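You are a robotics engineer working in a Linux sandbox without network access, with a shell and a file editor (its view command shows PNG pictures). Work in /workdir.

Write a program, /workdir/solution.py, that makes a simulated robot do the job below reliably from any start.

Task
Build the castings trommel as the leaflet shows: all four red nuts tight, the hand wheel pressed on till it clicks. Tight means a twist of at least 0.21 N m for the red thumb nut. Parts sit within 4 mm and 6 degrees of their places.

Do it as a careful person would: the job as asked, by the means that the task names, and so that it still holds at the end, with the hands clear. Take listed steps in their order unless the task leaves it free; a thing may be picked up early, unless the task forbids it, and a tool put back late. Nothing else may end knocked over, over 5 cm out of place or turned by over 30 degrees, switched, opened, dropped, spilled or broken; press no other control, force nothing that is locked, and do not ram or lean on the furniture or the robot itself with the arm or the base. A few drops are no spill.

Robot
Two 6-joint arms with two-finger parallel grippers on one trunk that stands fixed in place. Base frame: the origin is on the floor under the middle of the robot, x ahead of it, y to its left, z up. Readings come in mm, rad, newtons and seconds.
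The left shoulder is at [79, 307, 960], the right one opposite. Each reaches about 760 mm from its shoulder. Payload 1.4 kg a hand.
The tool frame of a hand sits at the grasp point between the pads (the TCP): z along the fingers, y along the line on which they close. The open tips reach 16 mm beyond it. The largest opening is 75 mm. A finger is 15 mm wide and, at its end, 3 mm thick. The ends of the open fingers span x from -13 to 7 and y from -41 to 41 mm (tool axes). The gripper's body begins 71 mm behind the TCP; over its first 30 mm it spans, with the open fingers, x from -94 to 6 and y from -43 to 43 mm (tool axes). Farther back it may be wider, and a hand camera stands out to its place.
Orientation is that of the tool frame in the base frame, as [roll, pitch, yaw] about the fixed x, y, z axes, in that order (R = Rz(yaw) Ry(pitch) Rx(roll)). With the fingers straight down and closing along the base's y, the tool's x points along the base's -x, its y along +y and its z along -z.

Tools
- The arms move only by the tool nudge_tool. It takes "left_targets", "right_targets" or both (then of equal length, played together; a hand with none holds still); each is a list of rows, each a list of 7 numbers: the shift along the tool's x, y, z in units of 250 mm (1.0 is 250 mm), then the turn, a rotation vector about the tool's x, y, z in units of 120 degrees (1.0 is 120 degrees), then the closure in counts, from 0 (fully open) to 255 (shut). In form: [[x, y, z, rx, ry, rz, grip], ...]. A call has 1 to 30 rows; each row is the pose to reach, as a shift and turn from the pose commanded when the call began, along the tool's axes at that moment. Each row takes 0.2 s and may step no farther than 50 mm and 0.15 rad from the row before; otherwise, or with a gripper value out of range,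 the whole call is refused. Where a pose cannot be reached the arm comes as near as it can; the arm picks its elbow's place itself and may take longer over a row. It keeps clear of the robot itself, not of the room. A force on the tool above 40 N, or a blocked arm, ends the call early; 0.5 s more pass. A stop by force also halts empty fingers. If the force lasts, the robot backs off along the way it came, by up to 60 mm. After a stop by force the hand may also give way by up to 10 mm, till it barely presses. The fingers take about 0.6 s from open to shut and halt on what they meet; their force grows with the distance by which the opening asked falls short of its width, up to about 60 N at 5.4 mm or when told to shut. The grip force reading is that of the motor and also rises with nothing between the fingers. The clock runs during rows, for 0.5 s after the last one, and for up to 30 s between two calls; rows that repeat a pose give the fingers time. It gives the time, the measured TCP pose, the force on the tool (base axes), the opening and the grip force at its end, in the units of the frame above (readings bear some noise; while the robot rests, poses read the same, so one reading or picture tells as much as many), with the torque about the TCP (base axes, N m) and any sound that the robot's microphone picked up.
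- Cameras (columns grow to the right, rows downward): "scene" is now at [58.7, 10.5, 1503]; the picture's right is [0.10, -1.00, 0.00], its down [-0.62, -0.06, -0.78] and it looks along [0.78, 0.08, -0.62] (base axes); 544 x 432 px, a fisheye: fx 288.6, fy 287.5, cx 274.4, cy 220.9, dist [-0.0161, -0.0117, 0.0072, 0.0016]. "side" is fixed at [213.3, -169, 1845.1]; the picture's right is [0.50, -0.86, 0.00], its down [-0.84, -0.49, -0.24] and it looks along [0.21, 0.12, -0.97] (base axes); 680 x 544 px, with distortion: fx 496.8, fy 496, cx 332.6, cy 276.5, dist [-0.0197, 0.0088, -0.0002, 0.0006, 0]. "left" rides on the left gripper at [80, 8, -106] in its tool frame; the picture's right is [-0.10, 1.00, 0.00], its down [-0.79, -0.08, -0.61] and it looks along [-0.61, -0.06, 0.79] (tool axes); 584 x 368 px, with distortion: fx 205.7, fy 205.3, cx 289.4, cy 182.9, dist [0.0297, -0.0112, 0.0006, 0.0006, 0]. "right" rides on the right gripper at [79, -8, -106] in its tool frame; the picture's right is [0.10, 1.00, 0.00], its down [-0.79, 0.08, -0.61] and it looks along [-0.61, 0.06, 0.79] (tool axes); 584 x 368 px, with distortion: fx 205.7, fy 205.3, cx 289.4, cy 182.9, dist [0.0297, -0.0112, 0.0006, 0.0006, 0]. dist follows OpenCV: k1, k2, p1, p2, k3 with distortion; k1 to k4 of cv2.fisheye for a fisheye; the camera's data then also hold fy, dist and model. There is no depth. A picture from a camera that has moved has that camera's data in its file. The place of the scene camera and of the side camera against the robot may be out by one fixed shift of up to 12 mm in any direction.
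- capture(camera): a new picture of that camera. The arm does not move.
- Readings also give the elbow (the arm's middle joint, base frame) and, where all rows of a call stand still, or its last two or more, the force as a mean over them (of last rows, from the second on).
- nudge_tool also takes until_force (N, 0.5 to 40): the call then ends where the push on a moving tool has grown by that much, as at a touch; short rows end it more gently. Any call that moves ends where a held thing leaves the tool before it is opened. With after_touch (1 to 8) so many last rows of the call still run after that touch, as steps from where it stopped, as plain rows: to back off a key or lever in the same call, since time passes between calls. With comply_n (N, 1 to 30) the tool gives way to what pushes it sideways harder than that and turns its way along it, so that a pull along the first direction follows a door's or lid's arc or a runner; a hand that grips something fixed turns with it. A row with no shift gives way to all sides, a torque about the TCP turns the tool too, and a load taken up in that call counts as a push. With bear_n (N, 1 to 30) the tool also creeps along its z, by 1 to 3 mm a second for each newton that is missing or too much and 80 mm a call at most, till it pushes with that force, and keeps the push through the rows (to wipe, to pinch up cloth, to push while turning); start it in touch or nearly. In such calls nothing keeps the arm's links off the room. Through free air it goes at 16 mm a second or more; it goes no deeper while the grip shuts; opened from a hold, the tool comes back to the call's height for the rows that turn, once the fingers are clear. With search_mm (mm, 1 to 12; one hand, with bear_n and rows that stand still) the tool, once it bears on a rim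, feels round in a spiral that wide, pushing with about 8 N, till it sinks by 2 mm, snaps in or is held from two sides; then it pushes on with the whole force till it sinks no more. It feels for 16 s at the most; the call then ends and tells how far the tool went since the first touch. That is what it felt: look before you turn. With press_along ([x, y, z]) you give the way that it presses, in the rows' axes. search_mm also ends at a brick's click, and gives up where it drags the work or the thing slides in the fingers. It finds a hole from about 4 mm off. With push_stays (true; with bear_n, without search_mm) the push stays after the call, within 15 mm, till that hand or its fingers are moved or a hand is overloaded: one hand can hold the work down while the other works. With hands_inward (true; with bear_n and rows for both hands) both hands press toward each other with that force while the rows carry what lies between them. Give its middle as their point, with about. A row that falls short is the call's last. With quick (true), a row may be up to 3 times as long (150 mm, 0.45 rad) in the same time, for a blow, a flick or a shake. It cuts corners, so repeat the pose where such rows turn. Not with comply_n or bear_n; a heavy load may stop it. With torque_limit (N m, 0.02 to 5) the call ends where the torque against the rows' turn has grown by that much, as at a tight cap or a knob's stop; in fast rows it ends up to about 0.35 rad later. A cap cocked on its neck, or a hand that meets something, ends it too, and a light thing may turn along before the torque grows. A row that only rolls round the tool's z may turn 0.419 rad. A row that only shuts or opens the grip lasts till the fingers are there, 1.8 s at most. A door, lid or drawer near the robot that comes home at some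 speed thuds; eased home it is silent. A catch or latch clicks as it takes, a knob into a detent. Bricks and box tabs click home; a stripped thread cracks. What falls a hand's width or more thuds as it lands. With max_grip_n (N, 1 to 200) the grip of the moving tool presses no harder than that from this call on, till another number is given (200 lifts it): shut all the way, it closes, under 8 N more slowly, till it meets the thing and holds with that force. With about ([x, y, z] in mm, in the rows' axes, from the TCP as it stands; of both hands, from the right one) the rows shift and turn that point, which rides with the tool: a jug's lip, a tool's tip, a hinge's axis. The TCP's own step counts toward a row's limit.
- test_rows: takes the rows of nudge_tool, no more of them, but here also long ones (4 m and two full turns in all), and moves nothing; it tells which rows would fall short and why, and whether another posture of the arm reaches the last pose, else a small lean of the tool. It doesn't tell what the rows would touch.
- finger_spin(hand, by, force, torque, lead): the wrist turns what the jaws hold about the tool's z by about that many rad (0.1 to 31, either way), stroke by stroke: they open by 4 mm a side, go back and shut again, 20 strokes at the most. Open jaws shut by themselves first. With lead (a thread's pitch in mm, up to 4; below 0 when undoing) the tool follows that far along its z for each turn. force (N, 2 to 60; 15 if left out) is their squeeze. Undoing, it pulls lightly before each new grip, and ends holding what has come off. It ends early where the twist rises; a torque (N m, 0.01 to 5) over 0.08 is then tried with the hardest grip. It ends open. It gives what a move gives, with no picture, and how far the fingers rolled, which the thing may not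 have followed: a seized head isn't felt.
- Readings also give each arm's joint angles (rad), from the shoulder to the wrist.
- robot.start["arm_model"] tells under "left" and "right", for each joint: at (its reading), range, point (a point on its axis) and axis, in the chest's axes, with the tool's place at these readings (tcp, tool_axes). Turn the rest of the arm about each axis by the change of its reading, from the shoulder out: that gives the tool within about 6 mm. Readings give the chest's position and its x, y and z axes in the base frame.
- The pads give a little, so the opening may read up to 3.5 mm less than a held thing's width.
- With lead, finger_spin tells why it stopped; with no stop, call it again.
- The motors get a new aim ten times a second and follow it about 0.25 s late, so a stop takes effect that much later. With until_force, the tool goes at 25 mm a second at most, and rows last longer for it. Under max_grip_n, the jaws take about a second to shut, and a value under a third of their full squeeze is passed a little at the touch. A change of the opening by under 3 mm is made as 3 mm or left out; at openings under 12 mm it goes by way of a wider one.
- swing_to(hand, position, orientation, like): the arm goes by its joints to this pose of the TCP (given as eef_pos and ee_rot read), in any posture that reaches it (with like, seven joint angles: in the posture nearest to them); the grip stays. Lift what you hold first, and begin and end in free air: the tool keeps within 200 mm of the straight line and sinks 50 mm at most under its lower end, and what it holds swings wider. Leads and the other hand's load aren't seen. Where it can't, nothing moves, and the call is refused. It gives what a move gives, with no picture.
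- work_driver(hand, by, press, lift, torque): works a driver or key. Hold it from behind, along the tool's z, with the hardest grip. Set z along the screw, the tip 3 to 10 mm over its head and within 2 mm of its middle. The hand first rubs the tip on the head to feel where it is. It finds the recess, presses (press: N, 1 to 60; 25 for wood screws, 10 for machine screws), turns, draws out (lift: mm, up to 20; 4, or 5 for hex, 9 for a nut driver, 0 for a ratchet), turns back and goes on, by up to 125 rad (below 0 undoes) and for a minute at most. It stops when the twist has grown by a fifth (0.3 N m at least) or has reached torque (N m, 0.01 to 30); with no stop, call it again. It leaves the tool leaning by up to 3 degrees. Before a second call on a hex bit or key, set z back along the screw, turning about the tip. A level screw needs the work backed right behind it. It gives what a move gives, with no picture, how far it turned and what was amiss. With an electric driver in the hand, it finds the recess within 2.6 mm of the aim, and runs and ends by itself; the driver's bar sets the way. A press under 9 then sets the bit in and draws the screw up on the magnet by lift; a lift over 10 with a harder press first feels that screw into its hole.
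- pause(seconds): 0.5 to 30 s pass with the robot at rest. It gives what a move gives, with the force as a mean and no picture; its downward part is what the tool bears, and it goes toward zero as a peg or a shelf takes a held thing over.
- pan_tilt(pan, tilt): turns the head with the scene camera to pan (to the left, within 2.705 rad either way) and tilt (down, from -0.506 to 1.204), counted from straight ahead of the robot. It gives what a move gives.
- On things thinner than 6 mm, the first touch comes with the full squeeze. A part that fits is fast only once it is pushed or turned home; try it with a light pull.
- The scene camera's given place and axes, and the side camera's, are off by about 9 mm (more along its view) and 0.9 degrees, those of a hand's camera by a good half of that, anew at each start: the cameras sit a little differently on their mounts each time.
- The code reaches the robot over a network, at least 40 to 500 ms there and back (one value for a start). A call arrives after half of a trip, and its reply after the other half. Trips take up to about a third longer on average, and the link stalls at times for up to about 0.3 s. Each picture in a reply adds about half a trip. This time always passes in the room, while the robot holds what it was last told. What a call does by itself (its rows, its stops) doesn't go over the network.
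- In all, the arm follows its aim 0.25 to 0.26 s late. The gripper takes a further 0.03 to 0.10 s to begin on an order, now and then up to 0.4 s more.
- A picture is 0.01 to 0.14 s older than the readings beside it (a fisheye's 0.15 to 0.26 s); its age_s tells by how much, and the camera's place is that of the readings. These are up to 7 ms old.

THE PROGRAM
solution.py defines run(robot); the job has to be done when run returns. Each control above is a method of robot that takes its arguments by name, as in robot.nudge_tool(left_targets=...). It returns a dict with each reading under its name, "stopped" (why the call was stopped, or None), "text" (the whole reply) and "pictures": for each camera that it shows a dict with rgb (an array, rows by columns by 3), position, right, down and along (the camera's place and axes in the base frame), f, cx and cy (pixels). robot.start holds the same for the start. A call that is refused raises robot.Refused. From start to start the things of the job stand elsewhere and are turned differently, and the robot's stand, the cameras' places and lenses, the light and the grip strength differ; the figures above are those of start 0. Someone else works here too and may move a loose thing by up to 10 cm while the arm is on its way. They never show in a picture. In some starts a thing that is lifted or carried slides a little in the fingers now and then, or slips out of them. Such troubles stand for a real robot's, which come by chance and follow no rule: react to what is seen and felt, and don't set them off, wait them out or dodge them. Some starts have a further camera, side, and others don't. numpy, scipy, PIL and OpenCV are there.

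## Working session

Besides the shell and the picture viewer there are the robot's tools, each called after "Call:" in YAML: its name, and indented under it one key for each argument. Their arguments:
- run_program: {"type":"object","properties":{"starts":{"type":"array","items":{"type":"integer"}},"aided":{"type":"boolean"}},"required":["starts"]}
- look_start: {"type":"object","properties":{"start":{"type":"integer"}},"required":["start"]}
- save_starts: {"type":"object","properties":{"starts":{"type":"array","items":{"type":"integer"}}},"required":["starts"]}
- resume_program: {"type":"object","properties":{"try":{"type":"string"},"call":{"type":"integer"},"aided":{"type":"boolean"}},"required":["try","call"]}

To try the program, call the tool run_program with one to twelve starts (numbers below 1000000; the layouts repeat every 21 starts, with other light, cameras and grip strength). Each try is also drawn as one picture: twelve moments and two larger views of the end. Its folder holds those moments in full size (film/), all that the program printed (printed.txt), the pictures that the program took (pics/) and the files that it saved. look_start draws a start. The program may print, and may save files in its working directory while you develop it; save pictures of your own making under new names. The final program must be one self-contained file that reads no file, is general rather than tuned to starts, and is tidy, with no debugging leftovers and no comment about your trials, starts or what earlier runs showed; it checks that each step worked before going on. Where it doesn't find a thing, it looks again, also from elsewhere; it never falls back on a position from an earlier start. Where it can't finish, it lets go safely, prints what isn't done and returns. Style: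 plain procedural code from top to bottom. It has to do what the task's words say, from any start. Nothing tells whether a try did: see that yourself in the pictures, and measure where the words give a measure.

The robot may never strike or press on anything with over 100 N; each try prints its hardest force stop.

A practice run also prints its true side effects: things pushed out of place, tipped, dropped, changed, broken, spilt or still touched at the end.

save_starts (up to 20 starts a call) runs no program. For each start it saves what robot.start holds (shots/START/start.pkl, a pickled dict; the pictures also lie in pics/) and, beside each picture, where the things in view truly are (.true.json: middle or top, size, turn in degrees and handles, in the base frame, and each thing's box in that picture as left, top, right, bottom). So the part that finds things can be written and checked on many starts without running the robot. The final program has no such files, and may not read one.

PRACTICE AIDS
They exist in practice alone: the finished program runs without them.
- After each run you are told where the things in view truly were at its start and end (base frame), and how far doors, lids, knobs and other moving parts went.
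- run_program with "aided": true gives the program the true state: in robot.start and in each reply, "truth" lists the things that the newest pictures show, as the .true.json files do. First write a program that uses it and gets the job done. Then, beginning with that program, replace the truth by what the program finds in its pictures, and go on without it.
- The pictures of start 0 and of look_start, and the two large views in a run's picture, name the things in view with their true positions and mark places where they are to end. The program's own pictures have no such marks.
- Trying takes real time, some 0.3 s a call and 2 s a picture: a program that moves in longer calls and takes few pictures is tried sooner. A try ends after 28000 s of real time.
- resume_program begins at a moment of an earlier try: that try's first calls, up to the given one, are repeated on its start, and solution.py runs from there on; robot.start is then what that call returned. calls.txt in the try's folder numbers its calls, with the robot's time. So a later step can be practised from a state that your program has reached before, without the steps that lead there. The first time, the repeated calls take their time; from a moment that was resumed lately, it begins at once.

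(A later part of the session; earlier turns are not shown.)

View /workdir/tmp/v.png

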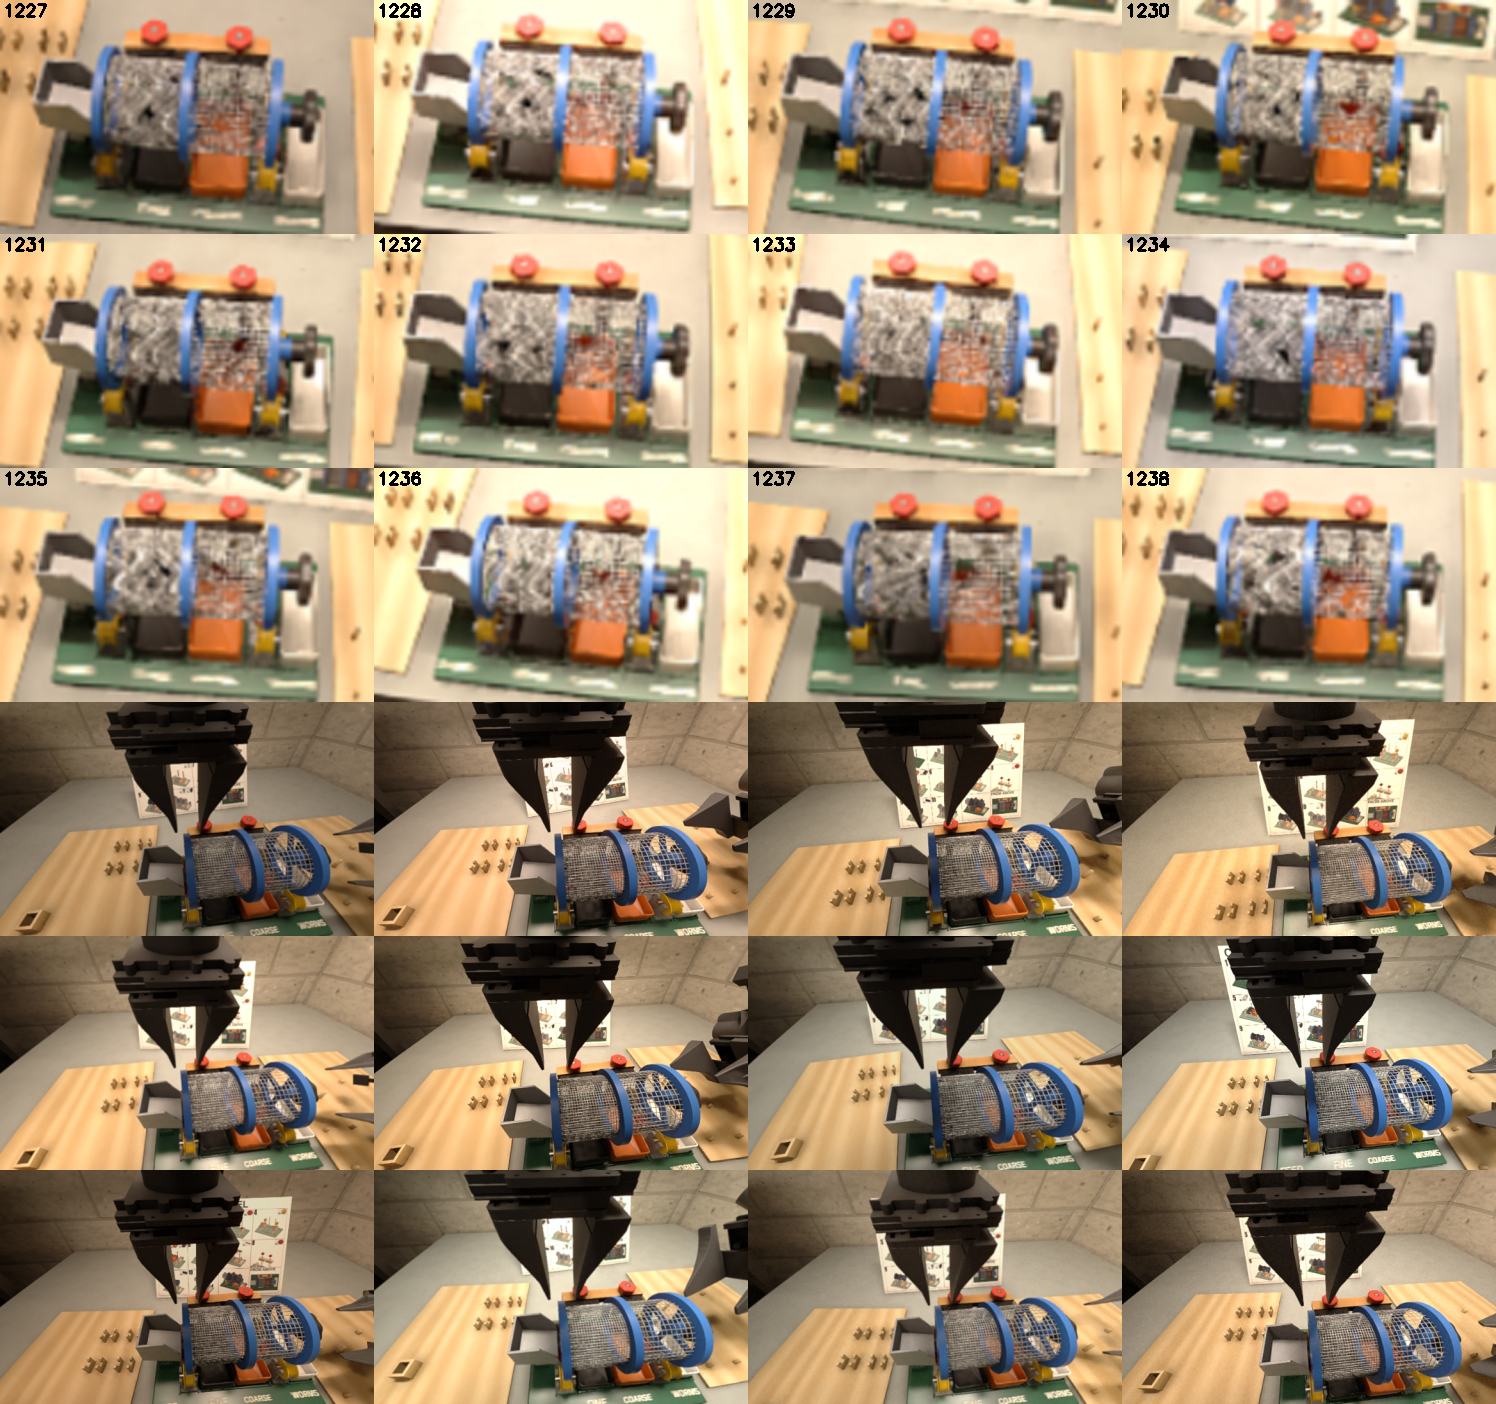

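```bash
cd /workdir && cmp solution.py old/final2.py && echo same && wc solution.py && grep -nE "open\(|truth|imwrite|np\.save|pickle|import " solution.py | head -30 && ls
```

```text
same
  2393  16213 122119 solution.py
6:import cv2
7:import numpy as np
8:from numpy.linalg import inv
9:from scipy.linalg import block_diag
10:from scipy.spatial import ConvexHull
11:from scipy.spatial.transform import Rotation
__pycache__
build.sh
common.py
dev
dev.py
devb.sh
dims.json
final.py
kin.py
lg.sh
load.py
old
pics
pm.py
raw.py
runs
shots
snap.py
solution.py
src
start0
tmp
zoom.py
```

Call:
run_program:
  starts: [1239,1240,1241,1242,1243,1244,1245,1246,1247,1248,1249,1250]
  aided: false

```text
start 1239: the program ran to its end; ended at 2023 s after 729 calls; force stops 0; side effects: none; picture: runs/024_start1239/film.png
truly, at the start (base frame, mm): trommel bed plate middle [530.0, -30.0, 810.0], turned -90.0 degrees; roller stand middle [393.0, 178.0, 775.0], turned -92.0 degrees; white brush post middle [513.0, -230.0, 796.0], turned -92.0 degrees; roller stand middle [392.0, 262.0, 775.0], turned -104.0 degrees; white brush post middle [511.0, -280.0, 796.0], turned -92.0 degrees; yellow roller middle [505.0, 177.0, 769.0], turned -92.0 degrees; yellow roller middle [507.0, 239.0, 769.0], turned -92.0 degrees; yellow roller middle [571.0, 174.0, 769.0], turned -92.0 degrees; yellow roller middle [573.0, 236.0, 769.0], turned -92.0 degrees; black catch pan middle [373.0, -496.0, 764.0], turned -172.0 degrees; orange catch pan middle [403.0, -362.0, 765.0], turned -92.0 degrees; white catch pan middle [490.0, -481.0, 765.0], turned 52.0 degrees; mesh brush middle [650.0, -399.0, 757.0], turned -15.0 degrees; mesh drum middle [598.0, 377.0, 851.0], turned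 178.0 degrees; feed hopper middle [439.0, 425.0, 814.0], turned -144.0 degrees; red thumb nut middle [660.0, -213.0, 757.0], turned -105.0 degrees
truly, at the end (base frame, mm): trommel bed plate middle [415.0, -27.0, 810.0], turned -90.0 degrees; roller stand middle [415.0, 58.0, 780.0], turned -90.0 degrees; white brush post middle [491.0, 17.0, 801.0], turned -1.0 degrees; roller stand middle [414.0, -111.0, 780.0], turned -90.0 degrees; white brush post middle [491.0, -72.0, 801.0], turned 27.0 degrees; yellow roller middle [457.0, -112.0, 799.0], turned -90.0 degrees; yellow roller middle [458.0, 58.0, 799.0], turned -90.0 degrees; yellow roller middle [372.0, -111.0, 799.0], turned -90.0 degrees; yellow roller middle [372.0, 59.0, 799.0], turned -90.0 degrees; black catch pan middle [415.0, 6.0, 770.0], turned -90.0 degrees; orange catch pan middle [416.0, -61.0, 770.0], turned 90.0 degrees; white catch pan middle [415.0, -153.0, 770.0], turned 90.0 degrees; mesh brush middle [481.0, -27.0, 856.0], turned -90.0 degrees; mesh drum middle [415.0, -38.0, 855.0], turned 0.0 degrees; feed hopper middle [415.0, 98.0, 819.0], turned -90.0 degrees; red thumb nut middle [491.0, 18.0, 872.0], turned -134.0 degrees
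In place: stand
In place: stand
The nut is tight: the wrist reads 0.96 N m.
In place: nut
The nut is tight: the wrist reads 0.96 N m.
In place: nut
In place: roller
In place: roller
In place: roller
In place: roller
In place: black_pan
In place: orange_pan
In place: white_pan
In place: post
In place: post
In place: brush
The nut is tight: the wrist reads 1.02 N m.
In place: nut
Trouble: the nut is not where it was
The nut is tight: the wrist reads 0.97 N m.
In place: nut
In place: drum
In place: hopper
The wheel holds against a pull; it clicked.
In place: wheel
The trommel is built.

start 1240: the program ran to its end; ended at 1849 s after 791 calls; force stops 0; side effects: none; picture: runs/024_start1240/film.png
truly, at the start (base frame, mm): trommel bed plate middle [530.0, 70.0, 810.0], turned -90.0 degrees; roller stand middle [366.0, 235.0, 766.0], turned -120.0 degrees; white brush post middle [489.0, -132.0, 796.0], turned -87.0 degrees; roller stand middle [393.0, 382.0, 775.0], turned -93.0 degrees; white brush post middle [491.0, -182.0, 796.0], turned -87.0 degrees; yellow roller middle [501.0, 316.0, 769.0], turned -93.0 degrees; yellow roller middle [505.0, 378.0, 769.0], turned -93.0 degrees; yellow roller middle [567.0, 313.0, 769.0], turned -93.0 degrees; yellow roller middle [570.0, 375.0, 769.0], turned -93.0 degrees; black catch pan middle [402.0, -376.0, 765.0], turned 79.0 degrees; orange catch pan middle [390.0, -272.0, 765.0], turned -87.0 degrees; white catch pan middle [535.0, -365.0, 765.0], turned -87.0 degrees; mesh brush middle [630.0, -273.0, 757.0], turned 99.0 degrees; mesh drum middle [576.0, 534.0, 851.0], turned -58.0 degrees; feed hopper middle [652.0, 373.0, 814.0], turned 131.0 degrees; red thumb nut middle [337.0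, -127.0, 757.0], turned -125.0 degrees
truly, at the end (base frame, mm): trommel bed plate middle [417.0, 88.0, 810.0], turned -89.0 degrees; roller stand middle [419.0, 3.0, 780.0], turned -89.0 degrees; white brush post middle [491.0, 135.0, 801.0], turned -35.0 degrees; roller stand middle [416.0, 174.0, 780.0], turned -89.0 degrees; white brush post middle [493.0, 44.0, 801.0], turned 16.0 degrees; yellow roller middle [462.0, 5.0, 799.0], turned -89.0 degrees; yellow roller middle [459.0, 175.0, 799.0], turned -89.0 degrees; yellow roller middle [376.0, 3.0, 799.0], turned -89.0 degrees; yellow roller middle [373.0, 174.0, 799.0], turned -89.0 degrees; black catch pan middle [415.0, 121.0, 770.0], turned 91.0 degrees; orange catch pan middle [418.0, 53.0, 770.0], turned -90.0 degrees; white catch pan middle [420.0, -38.0, 770.0], turned -89.0 degrees; mesh brush middle [483.0, 89.0, 856.0], turned -88.0 degrees; mesh drum middle [418.0, 76.0, 855.0], turned -179.0 degrees; feed hopper middle [414.0, 212.0, 819.0], turned -90.0 degrees; red thumb nut middle [415.0, 173.0, 774.0], turned -120.0 degrees
In place: stand
In place: stand
The nut is tight: the wrist reads 1.12 N m.
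In place: nut
The nut is tight: the wrist reads 1.00 N m.
In place: nut
In place: roller
In place: roller
In place: roller
In place: roller
In place: black_pan
In place: orange_pan
In place: white_pan
In place: post
In place: post
Trouble: the brush slipped out of the fingers
In place: brush
Trouble: the fingers have lost their hold on a nut
Trouble: the fingers have lost their hold on a nut
The nut is tight: the wrist reads 1.08 N m.
In place: nut
The nut is tight: the wrist reads 1.06 N m.
In place: nut
In place: drum
In place: hopper
The wheel holds against a pull; it clicked.
In place: wheel
The trommel is built.

start 1241: the program ran to its end; ended at 1677 s after 732 calls; force stops 0; side effects: none; picture: runs/024_start1241/film.png
truly, at the start (base frame, mm): trommel bed plate middle [530.0, 70.0, 810.0], turned -90.0 degrees; roller stand middle [410.0, 267.0, 775.0], turned -90.0 degrees; white brush post middle [510.0, -127.0, 796.0], turned -90.0 degrees; roller stand middle [394.0, 381.0, 775.0], turned 90.0 degrees; white brush post middle [510.0, -177.0, 796.0], turned -90.0 degrees; yellow roller middle [521.0, 270.0, 769.0], turned -90.0 degrees; yellow roller middle [521.0, 332.0, 769.0], turned -90.0 degrees; yellow roller middle [587.0, 270.0, 769.0], turned -90.0 degrees; yellow roller middle [587.0, 332.0, 769.0], turned -90.0 degrees; black catch pan middle [369.0, -394.0, 764.0], turned -142.0 degrees; orange catch pan middle [405.0, -263.0, 765.0], turned -90.0 degrees; white catch pan middle [498.0, -356.0, 765.0], turned -62.0 degrees; mesh brush middle [656.0, -249.0, 757.0], turned -90.0 degrees; mesh drum middle [575.0, 485.0, 851.0], turned 18.0 degrees; feed hopper middle [427.0, 489.0, 814.0], turned -14.0 degrees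; red thumb nut middle [460.0, -154.0, 757.0], turned 82.0 degrees
truly, at the end (base frame, mm): trommel bed plate middle [416.0, 67.0, 810.0], turned -89.0 degrees; roller stand middle [414.0, 152.0, 780.0], turned -89.0 degrees; white brush post middle [490.0, 113.0, 801.0], turned -14.0 degrees; roller stand middle [416.0, -18.0, 780.0], turned 91.0 degrees; white brush post middle [492.0, 23.0, 801.0], turned 1.0 degrees; yellow roller middle [459.0, -17.0, 799.0], turned -89.0 degrees; yellow roller middle [456.0, 153.0, 799.0], turned -89.0 degrees; yellow roller middle [374.0, -18.0, 799.0], turned -89.0 degrees; yellow roller middle [371.0, 152.0, 799.0], turned -89.0 degrees; black catch pan middle [415.0, 101.0, 770.0], turned -87.0 degrees; orange catch pan middle [416.0, 33.0, 770.0], turned 93.0 degrees; white catch pan middle [419.0, -59.0, 770.0], turned -87.0 degrees; mesh brush middle [482.0, 68.0, 856.0], turned -88.0 degrees; mesh drum middle [415.0, 54.0, 855.0], turned -179.0 degrees; feed hopper middle [413.0, 191.0, 819.0], turned -89.0 degrees; red thumb nut middle [417.0, -18.0, 774.0], turned 5.0 degrees
In place: stand
In place: stand
The nut is tight: the wrist reads 0.98 N m.
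In place: nut
The nut is tight: the wrist reads 0.98 N m.
In place: nut
In place: roller
In place: roller
In place: roller
In place: roller
In place: black_pan
In place: orange_pan
In place: white_pan
In place: post
In place: post
Trouble: the brush slipped out of the fingers
Trouble: no hand can take the nut out of the way
Trouble: the brush has swung too far in the fingers
In place: brush
The nut is tight: the wrist reads 0.99 N m.
In place: nut
The nut is tight: the wrist reads 1.04 N m.
In place: nut
In place: drum
In place: hopper
The wheel holds against a pull; it clicked.
In place: wheel
The trommel is built.

start 1242: the program ran to its end; ended at 1812 s after 760 calls; force stops 0; side effects: none; picture: runs/024_start1242/film.png
truly, at the start (base frame, mm): trommel bed plate middle [466.0, 172.0, 810.0], turned -90.0 degrees; roller stand middle [364.0, 369.0, 775.0], turned -89.0 degrees; white brush post middle [460.0, -27.0, 796.0], turned -90.0 degrees; roller stand middle [363.0, 431.0, 775.0], turned -89.0 degrees; white brush post middle [460.0, -77.0, 796.0], turned -90.0 degrees; yellow roller middle [475.0, 374.0, 769.0], turned -89.0 degrees; yellow roller middle [474.0, 436.0, 769.0], turned -89.0 degrees; yellow roller middle [541.0, 376.0, 769.0], turned -89.0 degrees; yellow roller middle [540.0, 438.0, 769.0], turned -89.0 degrees; black catch pan middle [321.0, -269.0, 765.0], turned -65.0 degrees; orange catch pan middle [355.0, -163.0, 765.0], turned -90.0 degrees; white catch pan middle [517.0, -260.0, 765.0], turned 119.0 degrees; mesh brush middle [620.0, -247.0, 757.0], turned -86.0 degrees; mesh drum middle [605.0, 545.0, 851.0], turned -61.0 degrees; feed hopper middle [382.0, 621.0, 814.0], turned 96.0 degrees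; red thumb nut middle [309.0, -14.0, 757.0], turned 30.0 degrees
truly, at the end (base frame, mm): trommel bed plate middle [406.0, 169.0, 810.0], turned -90.0 degrees; roller stand middle [406.0, 254.0, 780.0], turned -90.0 degrees; white brush post middle [481.0, 214.0, 801.0], turned -14.0 degrees; roller stand middle [407.0, 85.0, 780.0], turned -90.0 degrees; white brush post middle [481.0, 125.0, 801.0], turned 27.0 degrees; yellow roller middle [449.0, 85.0, 799.0], turned -90.0 degrees; yellow roller middle [449.0, 253.0, 799.0], turned -90.0 degrees; yellow roller middle [364.0, 85.0, 799.0], turned -90.0 degrees; yellow roller middle [364.0, 253.0, 799.0], turned -90.0 degrees; black catch pan middle [406.0, 203.0, 770.0], turned 91.0 degrees; orange catch pan middle [407.0, 135.0, 770.0], turned -90.0 degrees; white catch pan middle [406.0, 43.0, 770.0], turned 90.0 degrees; mesh brush middle [473.0, 169.0, 856.0], turned 91.0 degrees; mesh drum middle [406.0, 156.0, 857.0], turned 26.0 degrees; feed hopper middle [405.0, 293.0, 819.0], turned -90.0 degrees; red thumb nut middle [406.0, 254.0, 774.0], turned 60.0 degrees
In place: stand
Trouble: the stand is not where it was
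In place: stand
The nut is tight: the wrist reads 1.19 N m.
In place: nut
The nut is tight: the wrist reads 1.04 N m.
In place: nut
In place: roller
In place: roller
In place: roller
In place: roller
In place: black_pan
In place: orange_pan
In place: white_pan
In place: post
In place: post
Trouble: the brush slipped out of the fingers
Trouble: the brush is not where it was
In place: brush
The nut is tight: the wrist reads 0.96 N m.
In place: nut
The nut is tight: the wrist reads 1.02 N m.
In place: nut
In place: drum
In place: hopper
The wheel holds against a pull; it clicked.
In place: wheel
The trommel is built.

start 1243: the program ran to its end; ended at 1618 s after 682 calls; force stops 0; side effects: none; picture: runs/024_start1243/film.png
truly, at the start (base frame, mm): trommel bed plate middle [530.0, 70.0, 810.0], turned -90.0 degrees; roller stand middle [410.0, 267.0, 775.0], turned -90.0 degrees; white brush post middle [510.0, -127.0, 796.0], turned -90.0 degrees; roller stand middle [327.0, 460.0, 773.0], turned 161.0 degrees; white brush post middle [510.0, -177.0, 796.0], turned -90.0 degrees; yellow roller middle [521.0, 270.0, 769.0], turned -90.0 degrees; yellow roller middle [521.0, 332.0, 769.0], turned -90.0 degrees; yellow roller middle [587.0, 270.0, 769.0], turned -90.0 degrees; yellow roller middle [587.0, 332.0, 769.0], turned -90.0 degrees; black catch pan middle [449.0, -375.0, 765.0], turned 161.0 degrees; orange catch pan middle [392.0, -259.0, 765.0], turned 86.0 degrees; white catch pan middle [594.0, -356.0, 765.0], turned -114.0 degrees; mesh brush middle [654.0, -225.0, 757.0], turned -90.0 degrees; mesh drum middle [703.0, 443.0, 849.0], turned -125.0 degrees; feed hopper middle [388.0, 338.0, 814.0], turned -103.0 degrees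; red thumb nut middle [372.0, -127.0, 757.0], turned -90.0 degrees
truly, at the end (base frame, mm): trommel bed plate middle [414.0, 67.0, 810.0], turned -88.0 degrees; roller stand middle [413.0, 152.0, 780.0], turned -88.0 degrees; white brush post middle [488.0, 114.0, 801.0], turned -43.0 degrees; roller stand middle [415.0, -17.0, 780.0], turned 92.0 degrees; white brush post middle [491.0, 24.0, 801.0], turned 1.0 degrees; yellow roller middle [458.0, -17.0, 799.0], turned -88.0 degrees; yellow roller middle [455.0, 152.0, 799.0], turned -89.0 degrees; yellow roller middle [372.0, -19.0, 799.0], turned -88.0 degrees; yellow roller middle [370.0, 150.0, 799.0], turned -89.0 degrees; black catch pan middle [413.0, 102.0, 770.0], turned -88.0 degrees; orange catch pan middle [416.0, 33.0, 770.0], turned 92.0 degrees; white catch pan middle [418.0, -59.0, 770.0], turned -88.0 degrees; mesh brush middle [480.0, 68.0, 856.0], turned -89.0 degrees; mesh drum middle [414.0, 55.0, 855.0], turned -179.0 degrees; feed hopper middle [410.0, 192.0, 819.0], turned -88.0 degrees; red thumb nut middle [411.0, 152.0, 774.0], turned -75.0 degrees
In place: stand
In place: stand
The nut is tight: the wrist reads 0.97 N m.
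In place: nut
The nut is tight: the wrist reads 1.05 N m.
In place: nut
In place: roller
In place: roller
In place: roller
In place: roller
In place: black_pan
In place: orange_pan
In place: white_pan
In place: post
In place: post
In place: brush
The nut is tight: the wrist reads 1.04 N m.
In place: nut
The nut is tight: the wrist reads 0.96 N m.
In place: nut
In place: drum
In place: hopper
The wheel holds against a pull; it clicked.
In place: wheel
The trommel is built.

start 1244: the program ran to its end; ended at 1825 s after 697 calls; force stops 0; side effects: none; picture: runs/024_start1244/film.png
truly, at the start (base frame, mm): trommel bed plate middle [480.0, 120.0, 810.0], turned -90.0 degrees; roller stand middle [305.0, 570.0, 775.0], turned -29.0 degrees; white brush post middle [460.0, -77.0, 796.0], turned -90.0 degrees; roller stand middle [337.0, 423.0, 775.0], turned -65.0 degrees; white brush post middle [460.0, -127.0, 796.0], turned -90.0 degrees; yellow roller middle [476.0, 351.0, 769.0], turned -91.0 degrees; yellow roller middle [477.0, 413.0, 769.0], turned -91.0 degrees; yellow roller middle [542.0, 350.0, 769.0], turned -91.0 degrees; yellow roller middle [543.0, 412.0, 769.0], turned -91.0 degrees; black catch pan middle [322.0, -332.0, 765.0], turned -172.0 degrees; orange catch pan middle [355.0, -213.0, 765.0], turned -90.0 degrees; white catch pan middle [468.0, -294.0, 765.0], turned -173.0 degrees; mesh brush middle [630.0, -253.0, 757.0], turned 65.0 degrees; mesh drum middle [504.0, 527.0, 851.0], turned 166.0 degrees; feed hopper middle [387.0, 523.0, 814.0], turned -91.0 degrees; red thumb nut middle [578.0, -104.0, 757.0], turned 138.0 degrees
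truly, at the end (base frame, mm): trommel bed plate middle [411.0, 131.0, 810.0], turned -89.0 degrees; roller stand middle [414.0, 45.0, 780.0], turned -89.0 degrees; white brush post middle [485.0, 177.0, 801.0], turned -16.0 degrees; roller stand middle [409.0, 216.0, 780.0], turned -89.0 degrees; white brush post middle [488.0, 86.0, 801.0], turned -1.0 degrees; yellow roller middle [456.0, 46.0, 799.0], turned -89.0 degrees; yellow roller middle [452.0, 216.0, 799.0], turned -89.0 degrees; yellow roller middle [371.0, 43.0, 799.0], turned -89.0 degrees; yellow roller middle [366.0, 214.0, 799.0], turned -89.0 degrees; black catch pan middle [409.0, 163.0, 770.0], turned -89.0 degrees; orange catch pan middle [413.0, 96.0, 770.0], turned -89.0 degrees; white catch pan middle [414.0, 3.0, 770.0], turned 91.0 degrees; mesh brush middle [478.0, 132.0, 856.0], turned -88.0 degrees; mesh drum middle [412.0, 117.0, 855.0], turned 2.0 degrees; feed hopper middle [408.0, 254.0, 819.0], turned -88.0 degrees; red thumb nut middle [486.0, 177.0, 872.0], turned 153.0 degrees
In place: stand
In place: stand
The nut is tight: the wrist reads 1.00 N m.
In place: nut
The nut is tight: the wrist reads 1.01 N m.
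In place: nut
In place: roller
In place: roller
In place: roller
In place: roller
In place: black_pan
In place: orange_pan
In place: white_pan
In place: post
In place: post
In place: brush
The nut is tight: the wrist reads 0.99 N m.
In place: nut
The nut is tight: the wrist reads 0.97 N m.
In place: nut
Trouble: the drum slipped out of the fingers
In place: drum
In place: hopper
The wheel holds against a pull; it clicked.
In place: wheel
The trommel is built.

start 1245: the program ran to its end; ended at 1725 s after 691 calls; force stops 0; side effects: none; picture: runs/024_start1245/film.png
truly, at the start (base frame, mm): trommel bed plate middle [530.0, 20.0, 810.0], turned -90.0 degrees; roller stand middle [340.0, 185.0, 775.0], turned -1.0 degrees; white brush post middle [489.0, -200.0, 796.0], turned -87.0 degrees; roller stand middle [408.0, 300.0, 775.0], turned 0.0 degrees; white brush post middle [492.0, -250.0, 796.0], turned -87.0 degrees; yellow roller middle [504.0, 217.0, 769.0], turned -90.0 degrees; yellow roller middle [504.0, 279.0, 769.0], turned -90.0 degrees; yellow roller middle [570.0, 217.0, 769.0], turned -90.0 degrees; yellow roller middle [570.0, 279.0, 769.0], turned -90.0 degrees; black catch pan middle [432.0, -420.0, 765.0], turned 96.0 degrees; orange catch pan middle [392.0, -342.0, 765.0], turned -87.0 degrees; white catch pan middle [651.0, -419.0, 765.0], turned 102.0 degrees; mesh brush middle [613.0, -245.0, 757.0], turned 99.0 degrees; mesh drum middle [599.0, 497.0, 849.0], turned 146.0 degrees; feed hopper middle [366.0, 575.0, 764.0], turned -126.0 degrees; red thumb nut middle [375.0, -142.0, 748.0], turned -89.0 degrees
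truly, at the end (base frame, mm): trommel bed plate middle [415.0, 7.0, 810.0], turned -91.0 degrees; roller stand middle [413.0, -78.0, 780.0], turned 89.0 degrees; white brush post middle [491.0, 51.0, 801.0], turned -31.0 degrees; roller stand middle [418.0, 93.0, 780.0], turned 89.0 degrees; white brush post middle [490.0, -40.0, 801.0], turned 14.0 degrees; yellow roller middle [455.0, -79.0, 799.0], turned -91.0 degrees; yellow roller middle [461.0, 91.0, 799.0], turned -91.0 degrees; yellow roller middle [370.0, -77.0, 799.0], turned -91.0 degrees; yellow roller middle [375.0, 93.0, 799.0], turned -91.0 degrees; black catch pan middle [417.0, 42.0, 770.0], turned -91.0 degrees; orange catch pan middle [416.0, -27.0, 770.0], turned 89.0 degrees; white catch pan middle [413.0, -118.0, 770.0], turned 89.0 degrees; mesh brush middle [482.0, 6.0, 856.0], turned -90.0 degrees; mesh drum middle [415.0, -4.0, 855.0], turned -2.0 degrees; feed hopper middle [417.0, 132.0, 819.0], turned -91.0 degrees; red thumb nut middle [490.0, -39.0, 872.0], turned 160.0 degrees
In place: stand
In place: stand
The nut is tight: the wrist reads 0.98 N m.
In place: nut
The nut is tight: the wrist reads 1.04 N m.
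In place: nut
In place: roller
In place: roller
In place: roller
In place: roller
In place: black_pan
In place: orange_pan
In place: white_pan
In place: post
In place: post
In place: brush
The nut is tight: the wrist reads 1.16 N m.
In place: nut
The nut is tight: the wrist reads 0.95 N m.
In place: nut
In place: drum
In place: hopper
The wheel holds against a pull; it clicked.
In place: wheel
The trommel is built.

start 1246: the program ran to its end; ended at 1917 s after 741 calls; force stops 0; side effects: none; picture: runs/024_start1246/film.png
truly, at the start (base frame, mm): trommel bed plate middle [502.0, 28.0, 810.0], turned 8.0 degrees; roller stand middle [399.0, 216.0, 775.0], turned -89.0 degrees; white brush post middle [505.0, -172.0, 796.0], turned -93.0 degrees; roller stand middle [346.0, 361.0, 775.0], turned 177.0 degrees; white brush post middle [503.0, -222.0, 796.0], turned -93.0 degrees; yellow roller middle [510.0, 221.0, 769.0], turned -89.0 degrees; yellow roller middle [509.0, 283.0, 769.0], turned -89.0 degrees; yellow roller middle [576.0, 222.0, 769.0], turned -89.0 degrees; yellow roller middle [575.0, 284.0, 769.0], turned -89.0 degrees; black catch pan middle [390.0, -393.0, 765.0], turned -93.0 degrees; orange catch pan middle [394.0, -303.0, 765.0], turned -93.0 degrees; white catch pan middle [530.0, -408.0, 765.0], turned -93.0 degrees; mesh brush middle [663.0, -271.0, 757.0], turned 178.0 degrees; mesh drum middle [539.0, 387.0, 851.0], turned 110.0 degrees; feed hopper middle [412.0, 332.0, 814.0], turned 97.0 degrees; red thumb nut middle [444.0, -148.0, 757.0], turned -28.0 degrees
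truly, at the end (base frame, mm): trommel bed plate middle [420.0, 23.0, 810.0], turned -89.0 degrees; roller stand middle [418.0, 108.0, 780.0], turned -89.0 degrees; white brush post middle [494.0, 69.0, 801.0], turned 15.0 degrees; roller stand middle [421.0, -62.0, 780.0], turned 91.0 degrees; white brush post middle [497.0, -21.0, 801.0], turned 22.0 degrees; yellow roller middle [464.0, -60.0, 799.0], turned -89.0 degrees; yellow roller middle [461.0, 110.0, 799.0], turned -89.0 degrees; yellow roller middle [378.0, -61.0, 799.0], turned -89.0 degrees; yellow roller middle [375.0, 108.0, 799.0], turned -89.0 degrees; black catch pan middle [420.0, 58.0, 770.0], turned 91.0 degrees; orange catch pan middle [421.0, -9.0, 770.0], turned 91.0 degrees; white catch pan middle [424.0, -102.0, 770.0], turned -89.0 degrees; mesh brush middle [486.0, 23.0, 856.0], turned -88.0 degrees; mesh drum middle [420.0, 11.0, 855.0], turned 1.0 degrees; feed hopper middle [417.0, 148.0, 819.0], turned -89.0 degrees; red thumb nut middle [497.0, -20.0, 872.0], turned 55.0 degrees
In place: stand
In place: stand
The nut is tight: the wrist reads 0.97 N m.
In place: nut
The nut is tight: the wrist reads 1.03 N m.
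In place: nut
In place: roller
In place: roller
In place: roller
In place: roller
In place: black_pan
In place: orange_pan
In place: white_pan
In place: post
In place: post
In place: brush
The nut is tight: the wrist reads 0.98 N m.
In place: nut
The nut is tight: the wrist reads 1.01 N m.
In place: nut
In place: drum
In place: hopper
The wheel holds against a pull; it clicked.
In place: wheel
The trommel is built.

start 1247: the program ran to its end; ended at 2002 s after 783 calls; force stops 0; side effects: none; picture: runs/024_start1247/film.png
truly, at the start (base frame, mm): trommel bed plate middle [501.0, 107.0, 810.0], turned 10.0 degrees; roller stand middle [424.0, 275.0, 775.0], turned -72.0 degrees; white brush post middle [510.0, -128.0, 796.0], turned -89.0 degrees; roller stand middle [353.0, 396.0, 775.0], turned -166.0 degrees; white brush post middle [511.0, -178.0, 796.0], turned -89.0 degrees; yellow roller middle [521.0, 270.0, 769.0], turned -90.0 degrees; yellow roller middle [521.0, 332.0, 769.0], turned -90.0 degrees; yellow roller middle [587.0, 270.0, 769.0], turned -90.0 degrees; yellow roller middle [587.0, 332.0, 769.0], turned -90.0 degrees; black catch pan middle [351.0, -381.0, 765.0], turned -165.0 degrees; orange catch pan middle [407.0, -265.0, 765.0], turned -89.0 degrees; white catch pan middle [499.0, -392.0, 765.0], turned -134.0 degrees; mesh brush middle [655.0, -224.0, 757.0], turned -89.0 degrees; mesh drum middle [623.0, 469.0, 851.0], turned 5.0 degrees; feed hopper middle [419.0, 509.0, 814.0], turned -114.0 degrees; red thumb nut middle [391.0, -96.0, 752.0], turned 126.0 degrees
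truly, at the end (base frame, mm): trommel bed plate middle [408.0, 66.0, 810.0], turned -89.0 degrees; roller stand middle [405.0, 151.0, 780.0], turned 92.0 degrees; white brush post middle [482.0, 112.0, 801.0], turned -14.0 degrees; roller stand middle [411.0, -19.0, 780.0], turned 92.0 degrees; white brush post middle [485.0, 22.0, 801.0], turned 14.0 degrees; yellow roller middle [453.0, -17.0, 799.0], turned -88.0 degrees; yellow roller middle [448.0, 153.0, 799.0], turned -88.0 degrees; yellow roller middle [368.0, -19.0, 799.0], turned -88.0 degrees; yellow roller middle [363.0, 150.0, 799.0], turned -88.0 degrees; black catch pan middle [406.0, 100.0, 770.0], turned -88.0 degrees; orange catch pan middle [410.0, 33.0, 770.0], turned 92.0 degrees; white catch pan middle [412.0, -61.0, 770.0], turned -88.0 degrees; mesh brush middle [474.0, 66.0, 856.0], turned -88.0 degrees; mesh drum middle [408.0, 54.0, 855.0], turned -178.0 degrees; feed hopper middle [404.0, 190.0, 819.0], turned -89.0 degrees; red thumb nut middle [485.0, 22.0, 872.0], turned 12.0 degrees
In place: stand
In place: stand
The nut is tight: the wrist reads 0.95 N m.
In place: nut
The nut is tight: the wrist reads 1.04 N m.
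In place: nut
In place: roller
In place: roller
In place: roller
In place: roller
In place: black_pan
In place: orange_pan
In place: white_pan
In place: post
In place: post
In place: brush
The nut is tight: the wrist reads 1.08 N m.
In place: nut
The nut is tight: the wrist reads 1.21 N m.
In place: nut
In place: drum
In place: hopper
The wheel holds against a pull; it clicked.
In place: wheel
The trommel is built.

start 1248: the program ran to its end; ended at 1793 s after 747 calls; force stops 0; side effects: none; picture: runs/024_start1248/film.png
truly, at the start (base frame, mm): trommel bed plate middle [468.0, 69.0, 810.0], turned 11.0 degrees; roller stand middle [316.0, 244.0, 775.0], turned -119.0 degrees; white brush post middle [443.0, -110.0, 796.0], turned -91.0 degrees; roller stand middle [354.0, 322.0, 775.0], turned 59.0 degrees; white brush post middle [442.0, -160.0, 796.0], turned -91.0 degrees; yellow roller middle [469.0, 246.0, 769.0], turned -90.0 degrees; yellow roller middle [468.0, 308.0, 769.0], turned -90.0 degrees; yellow roller middle [535.0, 246.0, 769.0], turned -90.0 degrees; yellow roller middle [534.0, 308.0, 769.0], turned -90.0 degrees; black catch pan middle [344.0, -362.0, 765.0], turned 124.0 degrees; orange catch pan middle [336.0, -245.0, 765.0], turned -91.0 degrees; white catch pan middle [558.0, -380.0, 764.0], turned 133.0 degrees; mesh brush middle [588.0, -260.0, 757.0], turned -164.0 degrees; mesh drum middle [567.0, 476.0, 851.0], turned 7.0 degrees; feed hopper middle [302.0, 449.0, 814.0], turned -172.0 degrees; red thumb nut middle [305.0, -109.0, 757.0], turned -91.0 degrees
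truly, at the end (base frame, mm): trommel bed plate middle [411.0, 65.0, 810.0], turned -89.0 degrees; roller stand middle [414.0, -20.0, 780.0], turned 92.0 degrees; white brush post middle [485.0, 112.0, 801.0], turned 2.0 degrees; roller stand middle [408.0, 151.0, 780.0], turned 91.0 degrees; white brush post middle [487.0, 22.0, 801.0], turned 16.0 degrees; yellow roller middle [456.0, -18.0, 799.0], turned -88.0 degrees; yellow roller middle [451.0, 152.0, 799.0], turned -89.0 degrees; yellow roller middle [371.0, -21.0, 799.0], turned -88.0 degrees; yellow roller middle [366.0, 149.0, 799.0], turned -89.0 degrees; black catch pan middle [410.0, 99.0, 770.0], turned 92.0 degrees; orange catch pan middle [411.0, 31.0, 772.0], turned 93.0 degrees; white catch pan middle [412.0, -62.0, 770.0], turned -89.0 degrees; mesh brush middle [478.0, 67.0, 856.0], turned -88.0 degrees; mesh drum middle [411.0, 52.0, 855.0], turned 2.0 degrees; feed hopper middle [407.0, 189.0, 819.0], turned -89.0 degrees; red thumb nut middle [409.0, 150.0, 774.0], turned -54.0 degrees
In place: stand
In place: stand
The nut is tight: the wrist reads 1.07 N m.
In place: nut
The nut is tight: the wrist reads 1.05 N m.
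In place: nut
In place: roller
In place: roller
In place: roller
In place: roller
In place: black_pan
In place: orange_pan
In place: white_pan
In place: post
In place: post
In place: brush
The nut is tight: the wrist reads 1.05 N m.
In place: nut
The nut is tight: the wrist reads 0.96 N m.
In place: nut
In place: drum
Trouble: the hopper slipped out of the fingers
In place: hopper
The wheel holds against a pull; it clicked.
In place: wheel
The trommel is built.

start 1249: the program ran to its end; ended at 2113 s after 749 calls; force stops 0; side effects: none; picture: runs/024_start1249/film.png
truly, at the start (base frame, mm): trommel bed plate middle [504.0, 24.0, 810.0], turned -170.0 degrees; roller stand middle [405.0, 249.0, 775.0], turned 20.0 degrees; white brush post middle [508.0, -147.0, 796.0], turned -90.0 degrees; roller stand middle [410.0, 492.0, 755.0], turned 88.0 degrees; white brush post middle [508.0, -197.0, 796.0], turned -90.0 degrees; yellow roller middle [515.0, 185.0, 769.0], turned -90.0 degrees; yellow roller middle [516.0, 247.0, 769.0], turned -90.0 degrees; yellow roller middle [581.0, 185.0, 769.0], turned -90.0 degrees; yellow roller middle [582.0, 247.0, 769.0], turned -90.0 degrees; black catch pan middle [402.0, -390.0, 765.0], turned -106.0 degrees; orange catch pan middle [403.0, -283.0, 765.0], turned -90.0 degrees; white catch pan middle [647.0, -417.0, 764.0], turned -30.0 degrees; mesh brush middle [652.0, -245.0, 757.0], turned -90.0 degrees; mesh drum middle [562.0, 392.0, 851.0], turned -1.0 degrees; feed hopper middle [692.0, 309.0, 805.0], turned 30.0 degrees; red thumb nut middle [340.0, -148.0, 757.0], turned 3.0 degrees
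truly, at the end (base frame, mm): trommel bed plate middle [417.0, 16.0, 810.0], turned -90.0 degrees; roller stand middle [416.0, 101.0, 780.0], turned 90.0 degrees; white brush post middle [493.0, 60.0, 801.0], turned 18.0 degrees; roller stand middle [417.0, -69.0, 780.0], turned 90.0 degrees; white brush post middle [492.0, -30.0, 801.0], turned 0.0 degrees; yellow roller middle [460.0, -69.0, 799.0], turned -90.0 degrees; yellow roller middle [459.0, 101.0, 799.0], turned -90.0 degrees; yellow roller middle [375.0, -69.0, 799.0], turned -90.0 degrees; yellow roller middle [374.0, 101.0, 799.0], turned -90.0 degrees; black catch pan middle [416.0, 49.0, 770.0], turned -89.0 degrees; orange catch pan middle [417.0, -18.0, 770.0], turned -89.0 degrees; white catch pan middle [417.0, -111.0, 770.0], turned 90.0 degrees; mesh brush middle [485.0, 15.0, 856.0], turned -90.0 degrees; mesh drum middle [417.0, 3.0, 855.0], turned 0.0 degrees; feed hopper middle [417.0, 140.0, 819.0], turned -91.0 degrees; red thumb nut middle [493.0, -30.0, 872.0], turned -20.0 degrees
In place: stand
In place: stand
The nut is tight: the wrist reads 0.97 N m.
In place: nut
The nut is tight: the wrist reads 0.95 N m.
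In place: nut
In place: roller
In place: roller
In place: roller
In place: roller
In place: black_pan
In place: orange_pan
In place: white_pan
In place: post
In place: post
In place: brush
The nut is tight: the wrist reads 1.05 N m.
In place: nut
The nut is tight: the wrist reads 1.01 N m.
In place: nut
In place: drum
In place: hopper
The wheel holds against a pull; it clicked.
In place: wheel
The trommel is built.

start 1250: the program ran to its end; ended at 1773 s after 660 calls; force stops 0; side effects: none; picture: runs/024_start1250/film.png
truly, at the start (base frame, mm): trommel bed plate middle [454.0, 18.0, 810.0], turned -89.0 degrees; roller stand middle [310.0, 217.0, 775.0], turned -90.0 degrees; white brush post middle [410.0, -177.0, 796.0], turned -90.0 degrees; roller stand middle [270.0, 285.0, 775.0], turned 96.0 degrees; white brush post middle [410.0, -227.0, 796.0], turned -90.0 degrees; yellow roller middle [421.0, 220.0, 769.0], turned -90.0 degrees; yellow roller middle [421.0, 282.0, 769.0], turned -90.0 degrees; yellow roller middle [487.0, 220.0, 769.0], turned -90.0 degrees; yellow roller middle [487.0, 282.0, 769.0], turned -90.0 degrees; black catch pan middle [315.0, -414.0, 765.0], turned 75.0 degrees; orange catch pan middle [305.0, -313.0, 765.0], turned -90.0 degrees; white catch pan middle [461.0, -433.0, 765.0], turned 53.0 degrees; mesh brush middle [571.0, -405.0, 757.0], turned 91.0 degrees; mesh drum middle [507.0, 499.0, 849.0], turned -78.0 degrees; feed hopper middle [252.0, 426.0, 814.0], turned -65.0 degrees; red thumb nut middle [272.0, -177.0, 757.0], turned -90.0 degrees
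truly, at the end (base frame, mm): trommel bed plate middle [398.0, 18.0, 810.0], turned -91.0 degrees; roller stand middle [400.0, 102.0, 780.0], turned -91.0 degrees; white brush post middle [474.0, 61.0, 801.0], turned 0.0 degrees; roller stand middle [398.0, -68.0, 780.0], turned -91.0 degrees; white brush post middle [472.0, -29.0, 801.0], turned -1.0 degrees; yellow roller middle [440.0, -68.0, 799.0], turned -91.0 degrees; yellow roller middle [442.0, 102.0, 799.0], turned -91.0 degrees; yellow roller middle [355.0, -67.0, 799.0], turned -91.0 degrees; yellow roller middle [357.0, 103.0, 799.0], turned -91.0 degrees; black catch pan middle [399.0, 53.0, 770.0], turned 88.0 degrees; orange catch pan middle [397.0, -15.0, 770.0], turned 89.0 degrees; white catch pan middle [397.0, -109.0, 770.0], turned 90.0 degrees; mesh brush middle [465.0, 16.0, 856.0], turned -90.0 degrees; mesh drum middle [398.0, 5.0, 855.0], turned 179.0 degrees; feed hopper middle [400.0, 142.0, 819.0], turned -91.0 degrees; red thumb nut middle [399.0, 103.0, 774.0], turned -77.0 degrees
In place: stand
In place: stand
The nut is tight: the wrist reads 1.01 N m.
In place: nut
The nut is tight: the wrist reads 0.96 N m.
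In place: nut
In place: roller
In place: roller
In place: roller
In place: roller
In place: black_pan
In place: orange_pan
In place: white_pan
In place: post
In place: post
In place: brush
The nut is tight: the wrist reads 1.00 N m.
In place: nut
The nut is tight: the wrist reads 0.96 N m.
In place: nut
In place: drum
In place: hopper
The wheel holds against a pull; it clicked.
In place: wheel
The trommel is built.
```

```bash
cd /workdir && python3 tmp/ends.py 024 && ls runs/024_start1242 runs/024_start1242/film && cat tmp/ends.py
```

```text
runs/024_start1242:
calls.txt
film
film.png
pics
printed.txt
solution.py

runs/024_start1242/film:
00_0s.png
01_84s.png
02_172s.png
03_297s.png
04_571s.png
05_761s.png
06_931s.png
07_1129s.png
08_1245s.png
09_1439s.png
10_1681s.png
11_1812s.png
import cv2,glob,sys,numpy as np
A=[];B=[]
for d in sorted(glob.glob('runs/%s_*'%sys.argv[1])):
    im=cv2.imread(sorted(glob.glob(d+'/film/*'))[-1]); hsv=cv2.cvtColor(im,cv2.COLOR_BGR2HSV)
    m=(abs(hsv[...,0].astype(int)-108)<12)&(hsv[...,1]>70)&(hsv[...,2]>70); m[:150]=0; m[:,:200]=0; m[:,450:]=0
    y,x=np.median(np.argwhere(m),0).astype(int)
    c=cv2.resize(im[y-42:y+48,x-72:x+72],None,fx=2.6,fy=2.6,interpolation=cv2.INTER_CUBIC); cv2.putText(c,d[-4:],(3,16),0,.55,(0,0,0),2); A.append(c)
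    p=cv2.imread(sorted(glob.glob(d+'/pics/*left.png'),key=lambda f:int(f.split('/')[-1].split('_')[0]))[-1])[::-1,::-1]; B.append(cv2.resize(p,c.shape[1::-1],interpolation=cv2.INTER_AREA))
cv2.imwrite('tmp/v.png',np.vstack([np.hstack(L[i:i+4]) for L in (A,B) for i in (0,4,8)]))
```

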